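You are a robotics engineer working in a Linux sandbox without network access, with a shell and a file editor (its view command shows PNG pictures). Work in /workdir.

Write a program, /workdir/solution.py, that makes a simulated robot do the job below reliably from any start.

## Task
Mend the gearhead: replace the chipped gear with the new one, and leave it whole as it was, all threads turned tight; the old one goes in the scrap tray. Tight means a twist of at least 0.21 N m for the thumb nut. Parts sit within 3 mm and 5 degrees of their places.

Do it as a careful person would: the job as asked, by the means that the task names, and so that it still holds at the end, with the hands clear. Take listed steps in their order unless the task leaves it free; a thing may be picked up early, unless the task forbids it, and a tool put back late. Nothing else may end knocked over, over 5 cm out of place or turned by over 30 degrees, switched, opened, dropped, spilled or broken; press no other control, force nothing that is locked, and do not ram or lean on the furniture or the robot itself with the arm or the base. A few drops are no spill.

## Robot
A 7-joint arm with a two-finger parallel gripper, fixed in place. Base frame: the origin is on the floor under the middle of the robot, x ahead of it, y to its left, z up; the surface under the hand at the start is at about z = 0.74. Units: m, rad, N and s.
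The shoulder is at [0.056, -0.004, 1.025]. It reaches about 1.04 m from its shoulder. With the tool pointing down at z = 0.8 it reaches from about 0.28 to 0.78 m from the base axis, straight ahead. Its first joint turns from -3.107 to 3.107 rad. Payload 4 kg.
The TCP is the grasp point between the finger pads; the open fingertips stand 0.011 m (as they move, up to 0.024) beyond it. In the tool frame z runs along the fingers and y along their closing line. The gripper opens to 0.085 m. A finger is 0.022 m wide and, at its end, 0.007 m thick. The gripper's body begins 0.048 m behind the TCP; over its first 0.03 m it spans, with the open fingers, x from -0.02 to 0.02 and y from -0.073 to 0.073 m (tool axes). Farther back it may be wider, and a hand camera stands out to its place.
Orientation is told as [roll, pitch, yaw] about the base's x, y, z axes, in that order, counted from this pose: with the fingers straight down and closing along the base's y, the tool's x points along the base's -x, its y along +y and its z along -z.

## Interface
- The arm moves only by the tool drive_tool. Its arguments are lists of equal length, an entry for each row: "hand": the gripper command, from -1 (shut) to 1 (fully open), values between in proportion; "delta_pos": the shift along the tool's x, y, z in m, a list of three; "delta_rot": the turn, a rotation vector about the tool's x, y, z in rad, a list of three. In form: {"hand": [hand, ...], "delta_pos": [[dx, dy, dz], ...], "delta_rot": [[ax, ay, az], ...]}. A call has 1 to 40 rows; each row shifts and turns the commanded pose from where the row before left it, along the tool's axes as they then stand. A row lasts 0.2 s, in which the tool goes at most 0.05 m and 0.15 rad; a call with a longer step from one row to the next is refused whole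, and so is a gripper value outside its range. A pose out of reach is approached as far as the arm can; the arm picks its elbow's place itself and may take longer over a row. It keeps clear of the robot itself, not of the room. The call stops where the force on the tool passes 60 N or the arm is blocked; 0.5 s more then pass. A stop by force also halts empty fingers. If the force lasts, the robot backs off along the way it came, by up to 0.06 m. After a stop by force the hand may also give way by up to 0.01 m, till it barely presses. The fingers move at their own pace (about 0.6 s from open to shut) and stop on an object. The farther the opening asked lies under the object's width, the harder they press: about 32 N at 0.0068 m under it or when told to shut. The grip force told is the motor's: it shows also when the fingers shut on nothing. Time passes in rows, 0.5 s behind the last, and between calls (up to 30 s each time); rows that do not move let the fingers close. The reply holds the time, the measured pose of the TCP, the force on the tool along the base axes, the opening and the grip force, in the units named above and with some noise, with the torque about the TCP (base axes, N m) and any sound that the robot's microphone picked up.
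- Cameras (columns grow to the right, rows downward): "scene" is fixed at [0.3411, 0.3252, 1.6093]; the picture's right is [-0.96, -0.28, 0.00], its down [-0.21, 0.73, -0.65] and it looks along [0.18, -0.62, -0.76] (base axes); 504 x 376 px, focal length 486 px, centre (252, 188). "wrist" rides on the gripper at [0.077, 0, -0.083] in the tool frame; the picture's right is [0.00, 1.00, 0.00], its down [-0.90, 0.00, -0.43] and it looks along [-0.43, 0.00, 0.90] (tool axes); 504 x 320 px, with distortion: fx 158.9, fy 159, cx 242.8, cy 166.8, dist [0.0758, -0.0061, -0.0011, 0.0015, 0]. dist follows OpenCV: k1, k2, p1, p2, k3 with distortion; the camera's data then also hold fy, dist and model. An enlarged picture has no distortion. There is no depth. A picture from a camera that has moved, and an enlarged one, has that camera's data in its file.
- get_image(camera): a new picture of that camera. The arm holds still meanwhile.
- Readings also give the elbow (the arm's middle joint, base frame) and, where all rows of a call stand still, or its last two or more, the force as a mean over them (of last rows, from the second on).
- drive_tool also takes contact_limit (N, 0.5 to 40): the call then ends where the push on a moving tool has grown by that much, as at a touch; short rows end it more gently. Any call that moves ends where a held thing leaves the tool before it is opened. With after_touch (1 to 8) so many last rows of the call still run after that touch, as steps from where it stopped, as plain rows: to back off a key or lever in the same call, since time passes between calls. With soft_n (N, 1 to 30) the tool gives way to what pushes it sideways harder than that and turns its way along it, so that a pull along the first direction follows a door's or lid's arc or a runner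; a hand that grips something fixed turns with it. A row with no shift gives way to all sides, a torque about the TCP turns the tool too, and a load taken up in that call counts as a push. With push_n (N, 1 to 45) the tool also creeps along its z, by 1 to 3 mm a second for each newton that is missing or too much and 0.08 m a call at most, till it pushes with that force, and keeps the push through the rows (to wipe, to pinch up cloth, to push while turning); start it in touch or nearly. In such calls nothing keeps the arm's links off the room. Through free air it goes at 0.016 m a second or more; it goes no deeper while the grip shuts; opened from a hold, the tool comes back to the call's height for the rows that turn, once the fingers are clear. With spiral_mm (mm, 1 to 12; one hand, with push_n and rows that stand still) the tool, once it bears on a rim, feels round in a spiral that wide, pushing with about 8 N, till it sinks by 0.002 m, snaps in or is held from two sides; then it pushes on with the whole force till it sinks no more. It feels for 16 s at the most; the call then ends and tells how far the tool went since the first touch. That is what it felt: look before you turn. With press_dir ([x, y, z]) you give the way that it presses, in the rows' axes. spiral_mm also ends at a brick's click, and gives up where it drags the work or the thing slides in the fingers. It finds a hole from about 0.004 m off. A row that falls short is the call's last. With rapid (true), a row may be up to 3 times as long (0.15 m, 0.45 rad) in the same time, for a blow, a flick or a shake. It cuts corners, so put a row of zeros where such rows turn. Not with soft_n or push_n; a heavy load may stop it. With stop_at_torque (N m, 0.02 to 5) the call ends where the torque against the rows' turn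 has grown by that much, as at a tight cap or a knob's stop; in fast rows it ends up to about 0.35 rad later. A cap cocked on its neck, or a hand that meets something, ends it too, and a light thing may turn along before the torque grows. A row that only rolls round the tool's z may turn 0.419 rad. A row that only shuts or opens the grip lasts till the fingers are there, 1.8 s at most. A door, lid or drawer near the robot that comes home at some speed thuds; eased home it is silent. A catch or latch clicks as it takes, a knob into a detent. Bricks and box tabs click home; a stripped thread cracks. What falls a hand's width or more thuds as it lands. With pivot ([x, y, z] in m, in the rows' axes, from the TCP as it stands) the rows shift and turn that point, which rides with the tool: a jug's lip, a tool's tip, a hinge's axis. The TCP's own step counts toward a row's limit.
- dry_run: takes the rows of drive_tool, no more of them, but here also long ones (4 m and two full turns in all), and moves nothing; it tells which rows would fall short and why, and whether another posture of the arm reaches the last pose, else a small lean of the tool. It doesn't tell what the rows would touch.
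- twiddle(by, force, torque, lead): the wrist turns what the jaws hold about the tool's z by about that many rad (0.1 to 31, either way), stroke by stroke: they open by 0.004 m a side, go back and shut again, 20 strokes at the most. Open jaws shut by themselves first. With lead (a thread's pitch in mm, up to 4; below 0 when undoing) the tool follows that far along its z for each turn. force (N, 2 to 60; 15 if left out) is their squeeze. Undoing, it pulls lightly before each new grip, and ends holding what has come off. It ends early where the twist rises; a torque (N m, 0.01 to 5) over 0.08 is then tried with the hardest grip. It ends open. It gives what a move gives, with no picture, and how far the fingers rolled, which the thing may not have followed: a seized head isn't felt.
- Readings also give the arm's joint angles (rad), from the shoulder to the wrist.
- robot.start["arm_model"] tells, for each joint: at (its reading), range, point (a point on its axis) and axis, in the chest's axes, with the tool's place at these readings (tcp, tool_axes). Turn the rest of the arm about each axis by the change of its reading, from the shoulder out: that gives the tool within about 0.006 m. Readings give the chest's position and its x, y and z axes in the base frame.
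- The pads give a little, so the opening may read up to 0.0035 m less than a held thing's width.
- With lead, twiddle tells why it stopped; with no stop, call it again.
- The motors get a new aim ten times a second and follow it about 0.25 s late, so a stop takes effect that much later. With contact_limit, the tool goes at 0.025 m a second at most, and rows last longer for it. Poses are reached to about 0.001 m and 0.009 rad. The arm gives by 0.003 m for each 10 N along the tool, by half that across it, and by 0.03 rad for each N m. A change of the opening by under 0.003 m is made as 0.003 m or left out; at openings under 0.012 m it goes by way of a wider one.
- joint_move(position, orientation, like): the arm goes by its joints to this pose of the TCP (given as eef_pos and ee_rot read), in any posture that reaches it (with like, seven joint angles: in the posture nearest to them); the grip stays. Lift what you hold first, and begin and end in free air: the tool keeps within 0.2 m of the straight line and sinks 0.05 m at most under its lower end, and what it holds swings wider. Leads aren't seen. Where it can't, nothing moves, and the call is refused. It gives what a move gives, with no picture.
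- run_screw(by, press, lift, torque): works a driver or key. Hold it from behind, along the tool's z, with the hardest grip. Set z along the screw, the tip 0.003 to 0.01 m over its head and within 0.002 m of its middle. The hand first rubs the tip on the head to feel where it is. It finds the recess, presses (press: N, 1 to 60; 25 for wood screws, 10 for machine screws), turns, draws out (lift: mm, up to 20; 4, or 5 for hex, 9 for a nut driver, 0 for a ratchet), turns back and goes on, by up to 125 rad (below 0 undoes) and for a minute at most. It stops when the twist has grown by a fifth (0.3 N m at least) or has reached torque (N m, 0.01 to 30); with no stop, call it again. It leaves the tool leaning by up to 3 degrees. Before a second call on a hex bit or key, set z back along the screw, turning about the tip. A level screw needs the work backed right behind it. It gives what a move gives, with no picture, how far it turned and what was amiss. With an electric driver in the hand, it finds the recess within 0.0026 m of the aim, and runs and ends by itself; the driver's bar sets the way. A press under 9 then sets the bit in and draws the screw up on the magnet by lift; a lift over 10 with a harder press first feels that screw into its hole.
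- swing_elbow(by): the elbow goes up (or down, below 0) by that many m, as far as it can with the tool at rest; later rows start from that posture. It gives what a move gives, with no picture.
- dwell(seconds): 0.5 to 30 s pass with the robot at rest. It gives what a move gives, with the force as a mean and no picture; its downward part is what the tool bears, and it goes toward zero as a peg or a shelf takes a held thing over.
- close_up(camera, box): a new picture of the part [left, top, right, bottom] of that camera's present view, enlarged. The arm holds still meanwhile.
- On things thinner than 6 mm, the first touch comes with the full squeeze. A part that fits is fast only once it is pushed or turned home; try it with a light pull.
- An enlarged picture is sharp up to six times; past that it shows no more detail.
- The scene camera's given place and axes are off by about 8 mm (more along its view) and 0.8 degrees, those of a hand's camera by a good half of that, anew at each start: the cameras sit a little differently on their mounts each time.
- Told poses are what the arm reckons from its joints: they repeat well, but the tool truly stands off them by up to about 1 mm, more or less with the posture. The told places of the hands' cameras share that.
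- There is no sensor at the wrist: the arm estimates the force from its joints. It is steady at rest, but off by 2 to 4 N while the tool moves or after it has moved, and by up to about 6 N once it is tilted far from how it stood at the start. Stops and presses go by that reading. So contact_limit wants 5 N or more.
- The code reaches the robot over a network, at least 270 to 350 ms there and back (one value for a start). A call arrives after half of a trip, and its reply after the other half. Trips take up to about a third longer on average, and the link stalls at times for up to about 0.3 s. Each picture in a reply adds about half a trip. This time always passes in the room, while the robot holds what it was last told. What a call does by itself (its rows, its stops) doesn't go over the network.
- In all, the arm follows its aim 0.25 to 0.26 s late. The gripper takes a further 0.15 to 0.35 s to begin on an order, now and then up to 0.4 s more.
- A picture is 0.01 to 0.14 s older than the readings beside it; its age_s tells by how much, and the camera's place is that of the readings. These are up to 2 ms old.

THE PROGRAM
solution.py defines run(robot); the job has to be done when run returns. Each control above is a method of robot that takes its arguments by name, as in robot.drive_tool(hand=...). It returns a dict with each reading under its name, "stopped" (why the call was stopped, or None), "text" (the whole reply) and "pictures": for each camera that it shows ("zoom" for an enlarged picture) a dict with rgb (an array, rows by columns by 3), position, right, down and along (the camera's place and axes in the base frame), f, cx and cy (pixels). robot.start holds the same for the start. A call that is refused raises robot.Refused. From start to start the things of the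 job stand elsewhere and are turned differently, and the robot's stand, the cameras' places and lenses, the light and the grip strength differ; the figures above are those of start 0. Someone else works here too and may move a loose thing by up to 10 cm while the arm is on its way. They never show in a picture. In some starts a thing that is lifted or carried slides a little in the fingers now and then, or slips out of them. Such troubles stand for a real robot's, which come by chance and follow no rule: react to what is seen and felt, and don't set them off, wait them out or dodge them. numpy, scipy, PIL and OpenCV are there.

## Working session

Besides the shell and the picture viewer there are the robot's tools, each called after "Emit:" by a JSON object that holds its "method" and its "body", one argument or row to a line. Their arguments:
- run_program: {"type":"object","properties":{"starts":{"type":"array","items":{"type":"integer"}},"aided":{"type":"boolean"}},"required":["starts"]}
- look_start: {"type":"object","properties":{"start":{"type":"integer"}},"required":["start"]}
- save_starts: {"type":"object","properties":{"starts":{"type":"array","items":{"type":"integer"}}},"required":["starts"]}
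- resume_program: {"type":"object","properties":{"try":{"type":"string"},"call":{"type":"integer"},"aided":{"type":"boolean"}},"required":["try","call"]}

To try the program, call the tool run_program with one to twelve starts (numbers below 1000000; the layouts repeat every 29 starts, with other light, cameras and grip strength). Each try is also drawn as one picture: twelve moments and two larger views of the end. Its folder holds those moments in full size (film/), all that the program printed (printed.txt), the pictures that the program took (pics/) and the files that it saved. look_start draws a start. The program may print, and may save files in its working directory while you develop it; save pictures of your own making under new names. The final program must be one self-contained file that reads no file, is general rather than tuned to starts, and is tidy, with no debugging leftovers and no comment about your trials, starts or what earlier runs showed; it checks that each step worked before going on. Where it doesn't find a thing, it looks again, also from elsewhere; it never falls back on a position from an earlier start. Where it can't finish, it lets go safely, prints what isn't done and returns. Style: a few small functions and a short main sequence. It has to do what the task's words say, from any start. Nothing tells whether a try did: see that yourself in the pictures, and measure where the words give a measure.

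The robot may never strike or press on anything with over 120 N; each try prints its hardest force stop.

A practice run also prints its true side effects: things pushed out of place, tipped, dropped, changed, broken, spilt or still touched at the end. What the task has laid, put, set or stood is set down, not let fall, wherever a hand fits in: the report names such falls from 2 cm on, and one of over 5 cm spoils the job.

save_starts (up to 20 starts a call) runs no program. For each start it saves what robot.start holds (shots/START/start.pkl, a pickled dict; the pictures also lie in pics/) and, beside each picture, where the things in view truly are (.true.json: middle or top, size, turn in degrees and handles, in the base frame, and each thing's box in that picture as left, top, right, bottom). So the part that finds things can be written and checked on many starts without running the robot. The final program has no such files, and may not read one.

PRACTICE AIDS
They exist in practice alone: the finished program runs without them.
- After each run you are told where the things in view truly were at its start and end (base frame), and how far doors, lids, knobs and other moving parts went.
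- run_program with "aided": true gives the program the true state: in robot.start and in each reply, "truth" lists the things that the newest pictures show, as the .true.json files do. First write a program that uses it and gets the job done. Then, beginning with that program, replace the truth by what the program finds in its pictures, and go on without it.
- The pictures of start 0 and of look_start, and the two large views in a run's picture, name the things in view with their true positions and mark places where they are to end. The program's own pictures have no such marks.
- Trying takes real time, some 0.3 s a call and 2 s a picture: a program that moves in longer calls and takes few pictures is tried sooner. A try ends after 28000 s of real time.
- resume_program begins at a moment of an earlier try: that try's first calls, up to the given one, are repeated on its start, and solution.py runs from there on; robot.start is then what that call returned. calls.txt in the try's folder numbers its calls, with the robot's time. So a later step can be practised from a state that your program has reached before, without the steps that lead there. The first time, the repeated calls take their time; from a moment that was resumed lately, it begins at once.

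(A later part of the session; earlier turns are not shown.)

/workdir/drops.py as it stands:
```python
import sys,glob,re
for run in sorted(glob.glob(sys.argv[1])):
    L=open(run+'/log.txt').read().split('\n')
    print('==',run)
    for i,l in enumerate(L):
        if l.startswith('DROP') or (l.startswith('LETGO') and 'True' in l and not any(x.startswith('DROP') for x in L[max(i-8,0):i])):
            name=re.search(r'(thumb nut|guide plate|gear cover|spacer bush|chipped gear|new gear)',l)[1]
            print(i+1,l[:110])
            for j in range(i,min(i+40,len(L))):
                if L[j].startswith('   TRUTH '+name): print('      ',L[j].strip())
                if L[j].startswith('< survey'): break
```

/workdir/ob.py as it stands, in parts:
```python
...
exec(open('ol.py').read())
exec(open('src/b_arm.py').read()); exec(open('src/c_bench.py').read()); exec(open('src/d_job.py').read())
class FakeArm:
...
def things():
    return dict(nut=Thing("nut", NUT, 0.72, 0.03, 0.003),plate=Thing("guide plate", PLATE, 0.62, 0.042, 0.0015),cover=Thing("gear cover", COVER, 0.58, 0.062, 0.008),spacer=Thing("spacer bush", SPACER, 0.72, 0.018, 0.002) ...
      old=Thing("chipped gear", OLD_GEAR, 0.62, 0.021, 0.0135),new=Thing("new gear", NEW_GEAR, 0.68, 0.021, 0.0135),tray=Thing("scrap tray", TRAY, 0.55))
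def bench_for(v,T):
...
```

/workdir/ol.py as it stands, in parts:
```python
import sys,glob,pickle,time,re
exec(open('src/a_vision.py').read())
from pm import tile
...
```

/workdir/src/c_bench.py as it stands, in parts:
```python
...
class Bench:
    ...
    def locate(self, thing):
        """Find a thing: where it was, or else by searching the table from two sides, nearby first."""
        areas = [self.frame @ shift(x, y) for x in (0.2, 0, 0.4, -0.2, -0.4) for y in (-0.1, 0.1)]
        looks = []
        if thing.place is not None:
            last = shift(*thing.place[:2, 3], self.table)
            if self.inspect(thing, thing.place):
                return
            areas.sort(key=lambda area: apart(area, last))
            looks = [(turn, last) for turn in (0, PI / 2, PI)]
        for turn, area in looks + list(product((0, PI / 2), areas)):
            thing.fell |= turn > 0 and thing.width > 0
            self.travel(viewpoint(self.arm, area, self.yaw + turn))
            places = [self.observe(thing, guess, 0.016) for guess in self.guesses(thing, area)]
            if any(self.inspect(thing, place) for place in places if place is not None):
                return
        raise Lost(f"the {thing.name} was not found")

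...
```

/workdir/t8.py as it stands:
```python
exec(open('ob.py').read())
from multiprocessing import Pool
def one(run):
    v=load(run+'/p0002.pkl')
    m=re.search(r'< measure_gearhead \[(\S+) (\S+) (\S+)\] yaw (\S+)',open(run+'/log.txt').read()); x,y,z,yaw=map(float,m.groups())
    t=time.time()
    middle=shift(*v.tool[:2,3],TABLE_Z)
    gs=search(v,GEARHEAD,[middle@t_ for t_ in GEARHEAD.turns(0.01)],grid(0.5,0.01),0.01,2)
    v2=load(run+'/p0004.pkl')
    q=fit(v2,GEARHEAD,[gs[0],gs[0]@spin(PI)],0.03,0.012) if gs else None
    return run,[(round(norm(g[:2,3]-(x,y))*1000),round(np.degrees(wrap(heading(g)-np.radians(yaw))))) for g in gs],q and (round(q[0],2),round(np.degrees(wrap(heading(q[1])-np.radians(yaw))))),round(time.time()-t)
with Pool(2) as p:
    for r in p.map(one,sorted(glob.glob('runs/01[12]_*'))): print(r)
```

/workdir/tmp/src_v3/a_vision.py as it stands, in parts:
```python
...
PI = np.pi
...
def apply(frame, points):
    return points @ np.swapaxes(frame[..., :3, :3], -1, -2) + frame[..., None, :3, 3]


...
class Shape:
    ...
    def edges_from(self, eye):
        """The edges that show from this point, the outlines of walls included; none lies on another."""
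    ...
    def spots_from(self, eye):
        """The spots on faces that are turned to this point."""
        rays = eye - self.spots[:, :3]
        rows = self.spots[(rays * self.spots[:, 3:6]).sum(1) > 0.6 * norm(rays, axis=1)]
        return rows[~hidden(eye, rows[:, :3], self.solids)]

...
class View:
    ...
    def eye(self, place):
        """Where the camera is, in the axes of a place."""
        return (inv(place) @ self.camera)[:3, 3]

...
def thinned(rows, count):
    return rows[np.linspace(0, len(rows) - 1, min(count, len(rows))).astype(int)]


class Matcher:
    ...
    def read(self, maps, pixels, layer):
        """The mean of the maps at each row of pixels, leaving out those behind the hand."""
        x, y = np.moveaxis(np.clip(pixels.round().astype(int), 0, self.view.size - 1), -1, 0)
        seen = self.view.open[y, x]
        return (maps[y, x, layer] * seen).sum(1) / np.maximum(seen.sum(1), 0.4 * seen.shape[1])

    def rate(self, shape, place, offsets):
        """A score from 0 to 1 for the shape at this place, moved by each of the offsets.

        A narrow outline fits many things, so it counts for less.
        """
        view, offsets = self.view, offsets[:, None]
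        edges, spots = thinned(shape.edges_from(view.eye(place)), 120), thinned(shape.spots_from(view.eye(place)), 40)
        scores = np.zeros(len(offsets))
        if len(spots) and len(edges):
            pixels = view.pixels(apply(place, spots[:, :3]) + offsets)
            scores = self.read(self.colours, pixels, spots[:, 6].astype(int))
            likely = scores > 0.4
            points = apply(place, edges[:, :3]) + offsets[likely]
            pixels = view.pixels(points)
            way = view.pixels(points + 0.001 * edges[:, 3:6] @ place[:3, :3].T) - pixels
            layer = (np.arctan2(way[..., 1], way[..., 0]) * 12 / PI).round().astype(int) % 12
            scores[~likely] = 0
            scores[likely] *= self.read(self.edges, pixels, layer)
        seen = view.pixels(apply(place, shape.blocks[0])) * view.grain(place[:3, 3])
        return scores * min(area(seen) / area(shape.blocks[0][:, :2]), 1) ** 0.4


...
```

Emit:
{"method": "run_program", "body": {
  "starts": [174,175,176,177,178,179,180,181,182,183,184,185],
  "aided": true
}}

```text
start 174: the program ran to its end; ended at 371 s after 161 calls; force stops 0; side effects: none; picture: runs/017_start174/film.png
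truly, at the start (base frame, m): dressing wheel middle [0.53, -0.215, 0.778], turned -80.0 degrees; new gear middle [0.409, -0.471, 0.751], turned 71.0 degrees; gear cover middle [0.53, -0.18, 0.798], turned -90.0 degrees; guide plate middle [0.53, -0.18, 0.806], turned -90.0 degrees; thumb nut middle [0.53, -0.104, 0.819], turned -90.0 degrees; thumb nut middle [0.53, -0.256, 0.819], turned -90.0 degrees; scrap tray top [0.661, -0.479, 0.744], turned -66.0 degrees; leaflet middle [0.79, -0.102, 0.873], turned -105.0 degrees
truly, at the end (base frame, m): dressing wheel middle [0.53, -0.215, 0.778], turned -80.0 degrees; new gear middle [0.409, -0.471, 0.751], turned 71.0 degrees; gear cover middle [0.53, -0.18, 0.798], turned -90.0 degrees; guide plate middle [0.53, -0.18, 0.806], turned -90.0 degrees; thumb nut middle [0.505, 0.083, 0.755], turned 59.0 degrees; thumb nut middle [0.529, -0.374, 0.748], turned 50.0 degrees; chipped gear middle [0.529, -0.173, 0.773], turned -90.0 degrees; scrap tray top [0.661, -0.479, 0.744], turned -66.0 degrees; scrap tray middle [0.661, -0.479, 0.757], turned -66.0 degrees; leaflet middle [0.79, -0.102, 0.873], turned -105.0 degrees
Stopped: dev: done. Not done: take the gearhead apart; put the chipped gear in the scrap tray; build the gearhead up with the new gear; tighten the thumb nuts.
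t 370.7 calls 161 cpu 24

start 175: the program ran to its end; ended at 389 s after 159 calls; force stops 0; side effects: none; picture: runs/017_start175/film.png
truly, at the start (base frame, m): new gear middle [0.051, -0.537, 0.751], turned 35.0 degrees; gear cover middle [0.283, -0.537, 0.798], turned -135.0 degrees; guide plate middle [0.283, -0.537, 0.806], turned -135.0 degrees; thumb nut middle [0.337, -0.484, 0.819], turned -135.0 degrees; thumb nut middle [0.229, -0.591, 0.819], turned -135.0 degrees; scrap tray top [0.018, -0.758, 0.744], turned -109.0 degrees; scrap tray middle [0.018, -0.758, 0.757], turned -109.0 degrees
truly, at the end (base frame, m): dressing wheel middle [0.258, -0.562, 0.778], turned -125.0 degrees; new gear middle [0.051, -0.537, 0.751], turned 35.0 degrees; gear cover middle [0.283, -0.537, 0.798], turned -135.0 degrees; guide plate middle [0.283, -0.537, 0.806], turned -135.0 degrees; thumb nut middle [0.412, -0.409, 0.748], turned 5.0 degrees; thumb nut middle [0.126, -0.652, 0.748], turned -107.0 degrees; chipped gear middle [0.287, -0.531, 0.773], turned -135.0 degrees; scrap tray top [0.018, -0.758, 0.744], turned -109.0 degrees; scrap tray middle [0.018, -0.758, 0.757], turned -109.0 degrees; leaflet middle [0.426, -0.778, 0.873], turned -131.0 degrees
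Stopped: dev: done. Not done: take the gearhead apart; put the chipped gear in the scrap tray; build the gearhead up with the new gear; tighten the thumb nuts.
t 388.9 calls 159 cpu 25

start 176: the program ran to its end; ended at 381 s after 160 calls; force stops 0; side effects: none; picture: runs/017_start176/film.png
truly, at the start (base frame, m): dressing wheel middle [0.48, -0.115, 0.778], turned -80.0 degrees; new gear middle [0.488, -0.279, 0.751], turned -16.0 degrees; gear cover middle [0.48, -0.08, 0.798], turned -90.0 degrees; guide plate middle [0.48, -0.08, 0.806], turned -90.0 degrees; thumb nut middle [0.48, -0.004, 0.819], turned -90.0 degrees; thumb nut middle [0.48, -0.156, 0.819], turned -90.0 degrees; scrap tray top [0.331, -0.138, 0.744], turned -143.0 degrees; scrap tray middle [0.331, -0.138, 0.757], turned -143.0 degrees; leaflet middle [0.765, -0.192, 0.873], turned -81.0 degrees
truly, at the end (base frame, m): dressing wheel middle [0.48, -0.115, 0.778], turned -80.0 degrees; new gear middle [0.488, -0.284, 0.751], turned -15.0 degrees; gear cover middle [0.48, -0.08, 0.798], turned -90.0 degrees; guide plate middle [0.48, -0.08, 0.806], turned -90.0 degrees; thumb nut middle [0.48, 0.101, 0.748], turned -106.0 degrees; thumb nut middle [0.547, -0.259, 0.748], turned -155.0 degrees; scrap tray top [0.331, -0.138, 0.744], turned -143.0 degrees; scrap tray middle [0.331, -0.138, 0.757], turned -143.0 degrees
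Stopped: dev: done. Not done: take the gearhead apart; put the chipped gear in the scrap tray; build the gearhead up with the new gear; tighten the thumb nuts.
t 381.2 calls 160 cpu 25

start 177: the program ran to its end; ended at 390 s after 159 calls; force stops 0; side effects: none; picture: runs/017_start177/film.png
truly, at the start (base frame, m): dressing wheel middle [0.329, -0.562, 0.778], turned -125.0 degrees; new gear middle [0.21, -0.471, 0.751], turned 118.0 degrees; gear cover middle [0.354, -0.537, 0.798], turned -135.0 degrees; guide plate middle [0.354, -0.537, 0.806], turned -135.0 degrees; thumb nut middle [0.407, -0.484, 0.819], turned -135.0 degrees; thumb nut middle [0.3, -0.591, 0.819], turned -135.0 degrees; scrap tray top [0.099, -0.677, 0.744], turned -93.0 degrees
truly, at the end (base frame, m): dressing wheel middle [0.329, -0.562, 0.778], turned -125.0 degrees; new gear middle [0.21, -0.471, 0.751], turned 118.0 degrees; gear cover middle [0.354, -0.537, 0.798], turned -135.0 degrees; guide plate middle [0.354, -0.537, 0.806], turned -135.0 degrees; thumb nut middle [0.483, -0.411, 0.748], turned 3.0 degrees; thumb nut middle [0.16, -0.753, 0.755], turned -75.0 degrees; scrap tray top [0.082, -0.678, 0.744], turned -103.0 degrees; leaflet middle [0.557, -0.686, 0.873], turned -148.0 degrees
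Stopped: dev: done. Not done: take the gearhead apart; put the chipped gear in the scrap tray; build the gearhead up with the new gear; tighten the thumb nuts.
t 390.0 calls 159 cpu 26

start 178: the program ran to its end; ended at 390 s after 166 calls; force stops 0; side effects: none; picture: runs/017_start178/film.png
truly, at the start (base frame, m): dressing wheel middle [0.293, -0.456, 0.778], turned -125.0 degrees; new gear middle [0.203, -0.376, 0.751], turned -140.0 degrees; gear cover middle [0.318, -0.431, 0.798], turned -135.0 degrees; guide plate middle [0.318, -0.431, 0.806], turned -135.0 degrees; thumb nut middle [0.372, -0.378, 0.819], turned -135.0 degrees; thumb nut middle [0.264, -0.485, 0.819], turned -135.0 degrees; scrap tray top [0.143, -0.636, 0.744], turned 170.0 degrees; leaflet middle [0.501, -0.611, 0.873], turned -126.0 degrees
truly, at the end (base frame, m): dressing wheel middle [0.293, -0.456, 0.778], turned -125.0 degrees; new gear middle [0.203, -0.376, 0.751], turned -140.0 degrees; gear cover middle [0.318, -0.431, 0.798], turned -135.0 degrees; guide plate middle [0.318, -0.431, 0.806], turned -135.0 degrees; thumb nut middle [0.447, -0.302, 0.748], turned -132.0 degrees; thumb nut middle [0.14, -0.502, 0.748], turned -131.0 degrees; chipped gear middle [0.323, -0.425, 0.773], turned -135.0 degrees; scrap tray top [0.143, -0.636, 0.744], turned 170.0 degrees; scrap tray middle [0.143, -0.636, 0.757], turned 170.0 degrees; leaflet middle [0.501, -0.611, 0.873], turned -126.0 degrees
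Stopped: dev: done. Not done: take the gearhead apart; put the chipped gear in the scrap tray; build the gearhead up with the new gear; tighten the thumb nuts.
t 390.2 calls 166 cpu 26

start 179: the program ran to its end; ended at 418 s after 177 calls; force stops 0; side effects: none; picture: runs/017_start179/film.png
truly, at the start (base frame, m): dressing wheel middle [0.329, -0.562, 0.778], turned -125.0 degrees; new gear middle [0.091, -0.669, 0.751], turned 35.0 degrees; gear cover middle [0.354, -0.537, 0.798], turned -135.0 degrees; guide plate middle [0.354, -0.537, 0.806], turned -135.0 degrees; thumb nut middle [0.407, -0.484, 0.819], turned -135.0 degrees; thumb nut middle [0.3, -0.591, 0.819], turned -135.0 degrees; scrap tray top [0.138, -0.817, 0.744], turned -112.0 degrees
truly, at the end (base frame, m): dressing wheel middle [0.329, -0.562, 0.778], turned -125.0 degrees; new gear middle [0.091, -0.669, 0.751], turned 35.0 degrees; gear cover middle [0.354, -0.537, 0.798], turned -135.0 degrees; guide plate middle [0.354, -0.537, 0.806], turned -135.0 degrees; thumb nut middle [0.447, -0.375, 0.748], turned -12.0 degrees; thumb nut middle [0.185, -0.644, 0.748], turned -110.0 degrees; chipped gear middle [0.358, -0.531, 0.773], turned -135.0 degrees; scrap tray top [0.138, -0.817, 0.744], turned -112.0 degrees; scrap tray middle [0.138, -0.817, 0.757], turned -112.0 degrees; leaflet middle [0.541, -0.712, 0.873], turned -142.0 degrees
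Stopped: dev: done. Not done: take the gearhead apart; put the chipped gear in the scrap tray; build the gearhead up with the new gear; tighten the thumb nuts.
t 417.3 calls 177 cpu 43

start 180: the program ran to its end; ended at 377 s after 152 calls; force stops 0; side effects: none; picture: runs/017_start180/film.png
truly, at the start (base frame, m): new gear middle [0.408, -0.45, 0.751], turned 179.0 degrees; gear cover middle [0.53, -0.18, 0.798], turned -90.0 degrees; guide plate middle [0.53, -0.18, 0.806], turned -90.0 degrees; thumb nut middle [0.53, -0.104, 0.819], turned -90.0 degrees; thumb nut middle [0.53, -0.256, 0.819], turned -90.0 degrees; scrap tray top [0.574, -0.391, 0.744], turned 87.0 degrees
truly, at the end (base frame, m): dressing wheel middle [0.53, -0.215, 0.778], turned -80.0 degrees; new gear middle [0.408, -0.45, 0.751], turned 179.0 degrees; gear cover middle [0.53, -0.18, 0.798], turned -90.0 degrees; guide plate middle [0.53, -0.18, 0.806], turned -90.0 degrees; thumb nut middle [0.423, 0.17, 0.748], turned 143.0 degrees; thumb nut middle [0.455, -0.361, 0.748], turned 62.0 degrees; chipped gear middle [0.529, -0.173, 0.773], turned -90.0 degrees; scrap tray top [0.574, -0.391, 0.744], turned 87.0 degrees; scrap tray middle [0.574, -0.391, 0.757], turned 87.0 degrees; leaflet middle [0.775, -0.084, 0.873], turned -95.0 degrees
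Stopped: dev: done. Not done: take the gearhead apart; put the chipped gear in the scrap tray; build the gearhead up with the new gear; tighten the thumb nuts.
t 376.4 calls 152 cpu 25

start 181: the program ran to its end; ended at 408 s after 176 calls; force stops 0; side effects: none; picture: runs/017_start181/film.png
truly, at the start (base frame, m): dressing wheel middle [0.293, -0.527, 0.778], turned -125.0 degrees; new gear middle [0.192, -0.396, 0.751], turned 143.0 degrees; gear cover middle [0.318, -0.502, 0.798], turned -135.0 degrees; guide plate middle [0.318, -0.502, 0.806], turned -135.0 degrees; thumb nut middle [0.372, -0.448, 0.819], turned -135.0 degrees; thumb nut middle [0.264, -0.556, 0.819], turned -135.0 degrees; scrap tray top [0.131, -0.666, 0.744], turned 21.0 degrees; scrap tray middle [0.131, -0.666, 0.757], turned 21.0 degrees
truly, at the end (base frame, m): dressing wheel middle [0.293, -0.527, 0.778], turned -125.0 degrees; new gear middle [0.192, -0.396, 0.751], turned 143.0 degrees; gear cover middle [0.318, -0.502, 0.798], turned -135.0 degrees; guide plate middle [0.318, -0.502, 0.806], turned -135.0 degrees; thumb nut middle [0.481, -0.255, 0.748], turned 122.0 degrees; thumb nut middle [0.218, -0.593, 0.748], turned -22.0 degrees; scrap tray top [0.119, -0.671, 0.744], turned 24.0 degrees; leaflet middle [0.475, -0.679, 0.873], turned -146.0 degrees
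Stopped: dev: done. Not done: take the gearhead apart; put the chipped gear in the scrap tray; build the gearhead up with the new gear; tighten the thumb nuts.
t 407.5 calls 176 cpu 36

start 182: the program ran to its end; ended at 377 s after 160 calls; force stops 0; side effects: none; picture: runs/017_start182/film.png
truly, at the start (base frame, m): dressing wheel middle [0.258, -0.562, 0.778], turned -125.0 degrees; new gear middle [0.113, -0.466, 0.751], turned 171.0 degrees; gear cover middle [0.283, -0.537, 0.798], turned -135.0 degrees; guide plate middle [0.283, -0.537, 0.806], turned -135.0 degrees; thumb nut middle [0.337, -0.484, 0.819], turned -135.0 degrees; thumb nut middle [0.229, -0.591, 0.819], turned -135.0 degrees; scrap tray top [0.127, -0.706, 0.744], turned -152.0 degrees; scrap tray middle [0.127, -0.706, 0.757], turned -152.0 degrees
truly, at the end (base frame, m): dressing wheel middle [0.258, -0.562, 0.778], turned -125.0 degrees; new gear middle [0.113, -0.466, 0.751], turned 171.0 degrees; gear cover middle [0.283, -0.537, 0.798], turned -135.0 degrees; guide plate middle [0.283, -0.537, 0.806], turned -135.0 degrees; thumb nut middle [0.649, -0.492, 0.755], turned -21.0 degrees; thumb nut middle [0.218, -0.71, 0.748], turned 122.0 degrees; scrap tray top [0.115, -0.714, 0.744], turned -150.0 degrees; leaflet middle [0.534, -0.702, 0.873], turned -144.0 degrees
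Stopped: dev: done. Not done: take the gearhead apart; put the chipped gear in the scrap tray; build the gearhead up with the new gear; tighten the thumb nuts.
t 376.7 calls 160 cpu 29

start 183: the program ran to its end; ended at 398 s after 176 calls; force stops 0; side effects: none; picture: runs/017_start183/film.png
truly, at the start (base frame, m): dressing wheel middle [0.329, -0.562, 0.778], turned -125.0 degrees; new gear middle [0.07, -0.611, 0.751], turned 124.0 degrees; gear cover middle [0.354, -0.537, 0.798], turned -135.0 degrees; guide plate middle [0.354, -0.537, 0.806], turned -135.0 degrees; thumb nut middle [0.407, -0.484, 0.819], turned -135.0 degrees; thumb nut middle [0.3, -0.591, 0.819], turned -135.0 degrees; scrap tray top [0.102, -0.802, 0.744], turned -131.0 degrees
truly, at the end (base frame, m): dressing wheel middle [0.329, -0.562, 0.778], turned -125.0 degrees; new gear middle [0.07, -0.611, 0.751], turned 124.0 degrees; gear cover middle [0.354, -0.537, 0.798], turned -135.0 degrees; guide plate middle [0.354, -0.537, 0.806], turned -135.0 degrees; thumb nut middle [0.482, -0.41, 0.748], turned 5.0 degrees; thumb nut middle [0.303, -0.95, 0.755], turned -89.0 degrees; scrap tray top [0.102, -0.802, 0.744], turned -131.0 degrees; leaflet middle [0.598, -0.62, 0.873], turned -121.0 degrees
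Stopped: dev: done. Not done: take the gearhead apart; put the chipped gear in the scrap tray; build the gearhead up with the new gear; tighten the thumb nuts.
t 397.9 calls 176 cpu 40

start 184: the program ran to its end; ended at 344 s after 151 calls; force stops 0; side effects: none; picture: runs/017_start184/film.png
truly, at the start (base frame, m): dressing wheel middle [0.48, -0.165, 0.778], turned -80.0 degrees; new gear middle [0.322, -0.315, 0.751], turned 177.0 degrees; gear cover middle [0.48, -0.13, 0.798], turned -90.0 degrees; guide plate middle [0.48, -0.13, 0.806], turned -90.0 degrees; thumb nut middle [0.48, -0.054, 0.819], turned -90.0 degrees; thumb nut middle [0.48, -0.206, 0.819], turned -90.0 degrees; scrap tray top [0.374, -0.447, 0.744], turned -83.0 degrees; leaflet middle [0.698, -0.048, 0.873], turned -70.0 degrees
truly, at the end (base frame, m): dressing wheel middle [0.48, -0.165, 0.778], turned -80.0 degrees; new gear middle [0.322, -0.315, 0.751], turned 177.0 degrees; gear cover middle [0.48, -0.13, 0.798], turned -90.0 degrees; guide plate middle [0.48, -0.13, 0.806], turned -90.0 degrees; thumb nut middle [0.422, 0.085, 0.748], turned -145.0 degrees; thumb nut middle [0.479, -0.323, 0.748], turned 56.0 degrees; chipped gear middle [0.479, -0.123, 0.773], turned -90.0 degrees; scrap tray top [0.374, -0.447, 0.744], turned -83.0 degrees; scrap tray middle [0.374, -0.447, 0.757], turned -83.0 degrees; leaflet middle [0.698, -0.048, 0.873], turned -70.0 degrees
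Stopped: dev: done. Not done: take the gearhead apart; put the chipped gear in the scrap tray; build the gearhead up with the new gear; tighten the thumb nuts.
t 344.4 calls 151 cpu 29

start 185: the program ran to its end; ended at 379 s after 162 calls; force stops 0; side effects: none; picture: runs/017_start185/film.png
truly, at the start (base frame, m): new gear middle [0.236, -0.668, 0.751], turned 137.0 degrees; gear cover middle [0.354, -0.537, 0.798], turned -135.0 degrees; guide plate middle [0.354, -0.537, 0.806], turned -135.0 degrees; thumb nut middle [0.407, -0.484, 0.819], turned -135.0 degrees; thumb nut middle [0.3, -0.591, 0.819], turned -135.0 degrees; scrap tray top [0.174, -0.795, 0.744], turned -143.0 degrees
truly, at the end (base frame, m): dressing wheel middle [0.329, -0.562, 0.778], turned -125.0 degrees; new gear middle [0.236, -0.668, 0.751], turned 137.0 degrees; gear cover middle [0.354, -0.537, 0.798], turned -135.0 degrees; guide plate middle [0.354, -0.537, 0.806], turned -135.0 degrees; thumb nut middle [0.493, -0.442, 0.748], turned 8.0 degrees; thumb nut middle [0.141, -0.629, 0.748], turned 124.0 degrees; scrap tray top [0.174, -0.795, 0.744], turned -143.0 degrees; leaflet middle [0.573, -0.639, 0.873], turned -119.0 degrees
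Stopped: dev: done. Not done: take the gearhead apart; put the chipped gear in the scrap tray; build the gearhead up with the new gear; tighten the thumb nuts.
t 379.1 calls 162 cpu 30
```

```bash
cd /workdir; python3 drops.py 'runs/017_*' | cut -c1-110; grep -h "^< carry\|^< lower" runs/017_start{177,181,182,176}/log.txt
```

```text
== runs/017_start174
191 DROP left thumb nut at [-0.1057 -0.0003  0.095 ] call 97
       TRUTH thumb nut [-0.2628 -0.024   0.0155] yaw 59.0 tilt 90 [0.734, 0.775]
       TRUTH thumb nut [0.0762 0.0008 0.0795] yaw -90.0 tilt 0 [0.811, 0.827]
== runs/017_start175
== runs/017_start176
278 DROP right thumb nut at [ 0.0892 -0.0012  0.0951] call 154
       TRUTH thumb nut [-0.1804  0.0004  0.0086] yaw -106.0 tilt 0 [0.74, 0.756]
       TRUTH thumb nut [0.1796 0.0675 0.0086] yaw -155.0 tilt 0 [0.74, 0.756]
== runs/017_start177
275 DROP right thumb nut at [ 0.1163 -0.0005  0.095 ] call 154
       TRUTH thumb nut [-0.18    0.0016  0.0084] yaw 3.0 tilt 0 [0.74, 0.756]
       TRUTH thumb nut [0.2902 0.0148 0.0154] yaw -75.0 tilt 90 [0.736, 0.774]
== runs/017_start178
== runs/017_start179
249 DROP left thumb nut at [-0.09   0.001  0.095] call 106
       TRUTH thumb nut [-0.1817 -0.0498  0.0091] yaw -12.0 tilt 0 [0.74, 0.756]
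       TRUTH thumb nut [ 0.0749 -0.0006  0.0801] yaw -135.0 tilt 0 [0.811, 0.827]
== runs/017_start180
177 DROP left thumb nut at [-0.0899  0.0014  0.095 ] call 88
       TRUTH thumb nut [-0.3507 -0.1081  0.0081] yaw 143.0 tilt 180 [0.74, 0.756]
       TRUTH thumb nut [0.075  0.0001 0.0791] yaw -90.0 tilt 0 [0.811, 0.827]
== runs/017_start181
226 DROP left thumb nut at [-0.121   0.0003  0.0911] call 105
       TRUTH thumb nut [-0.2894 -0.0598  0.0085] yaw 122.0 tilt 0 [0.74, 0.756]
       TRUTH thumb nut [ 0.0769 -0.0007  0.0795] yaw -135.0 tilt 0 [0.811, 0.827]
334 DROP right thumb nut at [0.0904 0.0002 0.095 ] call 170
       TRUTH thumb nut [-0.2894 -0.0598  0.0085] yaw 122.0 tilt 0 [0.74, 0.756]
       TRUTH thumb nut [ 0.1356 -0.0071  0.0085] yaw -22.0 tilt 180 [0.74, 0.756]
== runs/017_start182
177 DROP left thumb nut at [-0.0938 -0.0007  0.095 ] call 88
       TRUTH thumb nut [-0.2907  0.2255  0.0159] yaw -21.0 tilt 90 [0.736, 0.774]
       TRUTH thumb nut [ 0.0764 -0.0013  0.0799] yaw -135.0 tilt 0 [0.811, 0.827]
286 DROP right thumb nut at [0.09   0.0005 0.095 ] call 154
       TRUTH thumb nut [-0.2907  0.2255  0.0159] yaw -21.0 tilt 90 [0.736, 0.774]
       TRUTH thumb nut [0.1683 0.0751 0.0089] yaw 122.0 tilt 0 [0.74, 0.756]
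== runs/017_start183
338 DROP right thumb nut at [ 0.1011 -0.001   0.0951] call 170
       TRUTH thumb nut [-0.1795  0.0005  0.0086] yaw 5.0 tilt 0 [0.74, 0.756]
       TRUTH thumb nut [0.3296 0.2543 0.0156] yaw -89.0 tilt 90 [0.736, 0.774]
== runs/017_start184
177 DROP left thumb nut at [-0.1217 -0.0012  0.0912] call 88
       TRUTH thumb nut [-0.2144 -0.0575  0.0085] yaw -145.0 tilt 180 [0.74, 0.756]
       TRUTH thumb nut [0.0766 0.0006 0.0795] yaw -90.0 tilt 0 [0.811, 0.827]
== runs/017_start185
287 DROP right thumb nut at [ 0.1172 -0.0017  0.095 ] call 157
       TRUTH thumb nut [-0.166   0.0299  0.0081] yaw 8.0 tilt 0 [0.74, 0.756]
       TRUTH thumb nut [ 0.2154 -0.0861  0.0081] yaw 124.0 tilt 0 [0.74, 0.756]
< carry [0.4819 -0.4099 0.7396] yaw 0.0 tilt 0.0
< lower True over -0.0003
< carry TROUBLE DROPPED
< carry TROUBLE DROPPED
< carry TROUBLE DROPPED
< carry TROUBLE DROPPED
< carry TROUBLE DROPPED
< carry [0.4796 0.1006 0.7394] yaw 15.0 tilt 0.0
< lower True over -0.0012
< carry TROUBLE DROPPED
```

```bash
cd /workdir && python3 - <<'EOF'
def sub(f,a,b):
    s=open(f).read(); assert s.count(a)==1,(f,a,s.count(a)); open(f,'w').write(s.replace(a,b))
A,C='src/a_vision.py','src/c_bench.py'
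s=open(A).read()
a=s.index('        view, offsets = self.view, offsets[:, None]'); b=s.index('        seen = view.pixels(apply(place, shape.blocks[0]))')
s=s[:a]+'''        view, scores, likely = self.view, np.zeros(len(offsets)), np.arange(len(offsets))
        spots = shape.spots_from(view.eye(place))
        for rows, least in ((thinned(spots, 5), 0.25), (thinned(spots, 40), 0.4)):
            pixels = view.pixels(apply(place, rows[:, :3]) + offsets[likely, None])
            colour = self.read(self.colours, pixels, rows[:, 6].astype(int))
            likely, colour = likely[colour > least], colour[colour > least]
        if not len(likely):
            return scores
        edges = thinned(shape.edges_from(view.eye(place)), 120)
        points = apply(place, edges[:, :3]) + offsets[likely, None]
        pixels = view.pixels(points)
        way = view.pixels(points + 0.001 * edges[:, 3:6] @ place[:3, :3].T) - pixels
        layer = (np.arctan2(way[..., 1], way[..., 0]) * 12 / PI).round().astype(int) % 12
        scores[likely] = colour * self.read(self.edges, pixels, layer)
'''+s[b:]
open(A,'w').write(s)
sub(A,'np.maximum(seen.sum(1), 0.4 * seen.shape[1])','np.maximum(seen.sum(1), 0.4 * seen.shape[1] + 0.1)')
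sub(C,'for x in (0.2, 0, 0.4, -0.2, -0.4) for y in (-0.1, 0.1)]','for y in (-0.1, 0.1, 0.3) for x in (0.2, 0, 0.4, -0.2, -0.4)]')
EOF
sed -i 's/PLATE, 0.62,/PLATE, 0.66,/; s/SPACER, 0.72,/SPACER, 0.75,/; s/OLD_GEAR, 0.62,/OLD_GEAR, 0.6,/; s/NEW_GEAR, 0.68,/NEW_GEAR, 0.66,/' ob.py
export OMP_NUM_THREADS=1; (time python3 t1.py) 2>&1 | cut -c1-200 & (time python3 t8.py | cut -c1-100 | head -30) 2>&1; wait
```

```text
('runs/011_start58', [(10, 0), (459, -118)], (np.float64(0.88), 0), 6)
('runs/011_start59', [(7, -3), (202, 168)], (np.float64(0.89), 0), 6)
('runs/011_start60', [(8, 0), (207, 166)], (np.float64(0.8), 0), 7)
('runs/011_start61', [(16, 2), (137, 16)], (np.float64(0.78), 0), 7)
('runs/011_start62', [(9, 2), (196, 26)], (np.float64(0.9), 0), 4)
('runs/011_start64', [(5, 0), (193, -132)], (np.float64(0.92), 0), 4)
('runs/011_start65', [(15, 2), (151, 16)], (np.float64(0.76), 0), 7)
('runs/011_start66', [(8, 2), (70, -54)], (np.float64(0.88), 0), 6)
('runs/011_start67', [(1, -3), (128, -125)], (np.float64(0.88), 0), 6)
('runs/011_start68', [(5, 4), (144, 4)], (np.float64(0.87), 0), 8)
('runs/011_start69', [(3, 2), (298, 173)], (np.float64(0.85), 0), 7)
('runs/011_start71', [(2, 2), (306, 149)], (np.float64(0.87), 0), 5)
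('runs/012_start87', [(6, 0), (164, 142)], (np.float64(0.89), 0), 4)
('runs/012_start88', [(7, 2), (84, -68)], (np.float64(0.85), 0), 6)
('runs/012_start89', [(3, 0), (394, 62)], (np.float64(0.87), 0), 5)
('runs/012_start90', [(6, -8), (123, 11)], (np.float64(0.87), 0), 4)
('runs/012_start91', [(4, -3), (512, 159)], (np.float64(0.9), 0), 6)
('runs/012_start92', [(14, -3), (456, -97)], (np.float64(0.89), 0), 9)
('runs/012_start93', [(9, 0), (298, 80)], (np.float64(0.9), 0), 8)
('runs/012_start94', [(4, 2), (167, 16)], (np.float64(0.86), 0), 5)
('runs/012_start95', [(8, 2), (141, 145)], (np.float64(0.78), 0), 5)
('runs/012_start96', [(10, -3), (136, -159)], (np.float64(0.9), 0), 6)
('runs/012_start97', [(9, 0), (197, -132)], (np.float64(0.88), 0), 5)
('runs/012_start98', [(7, 2), (392, -7)], (np.float64(0.89), 0), 5)

real	1m13.916s
user	1m33.345s
sys	0m1.431s
2464 0.045685768127441406
guesses 55.285409927368164 ['[0.5417 -0.1812 0.8142] yaw 91.6 tilt 54.5', '[0.5286 -0.0968 0.8360] yaw 97.4 tilt 39.4']
12.364680767059326 False
7.98014235496521 False
2464 0.0743865966796875
guesses 31.859244108200073 ['[0.5427 -0.1813 0.8096] yaw 97.4 tilt 36.9', '[0.5357 -0.0911 0.8096] yaw 91.6 tilt 36.9']
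6.766903400421143 [0.5383 -0.1800 0.8188] yaw -85.5 tilt 41.4
5.962514638900757 False

real	2m1.473s
user	1m35.201s
sys	0m3.449s
```

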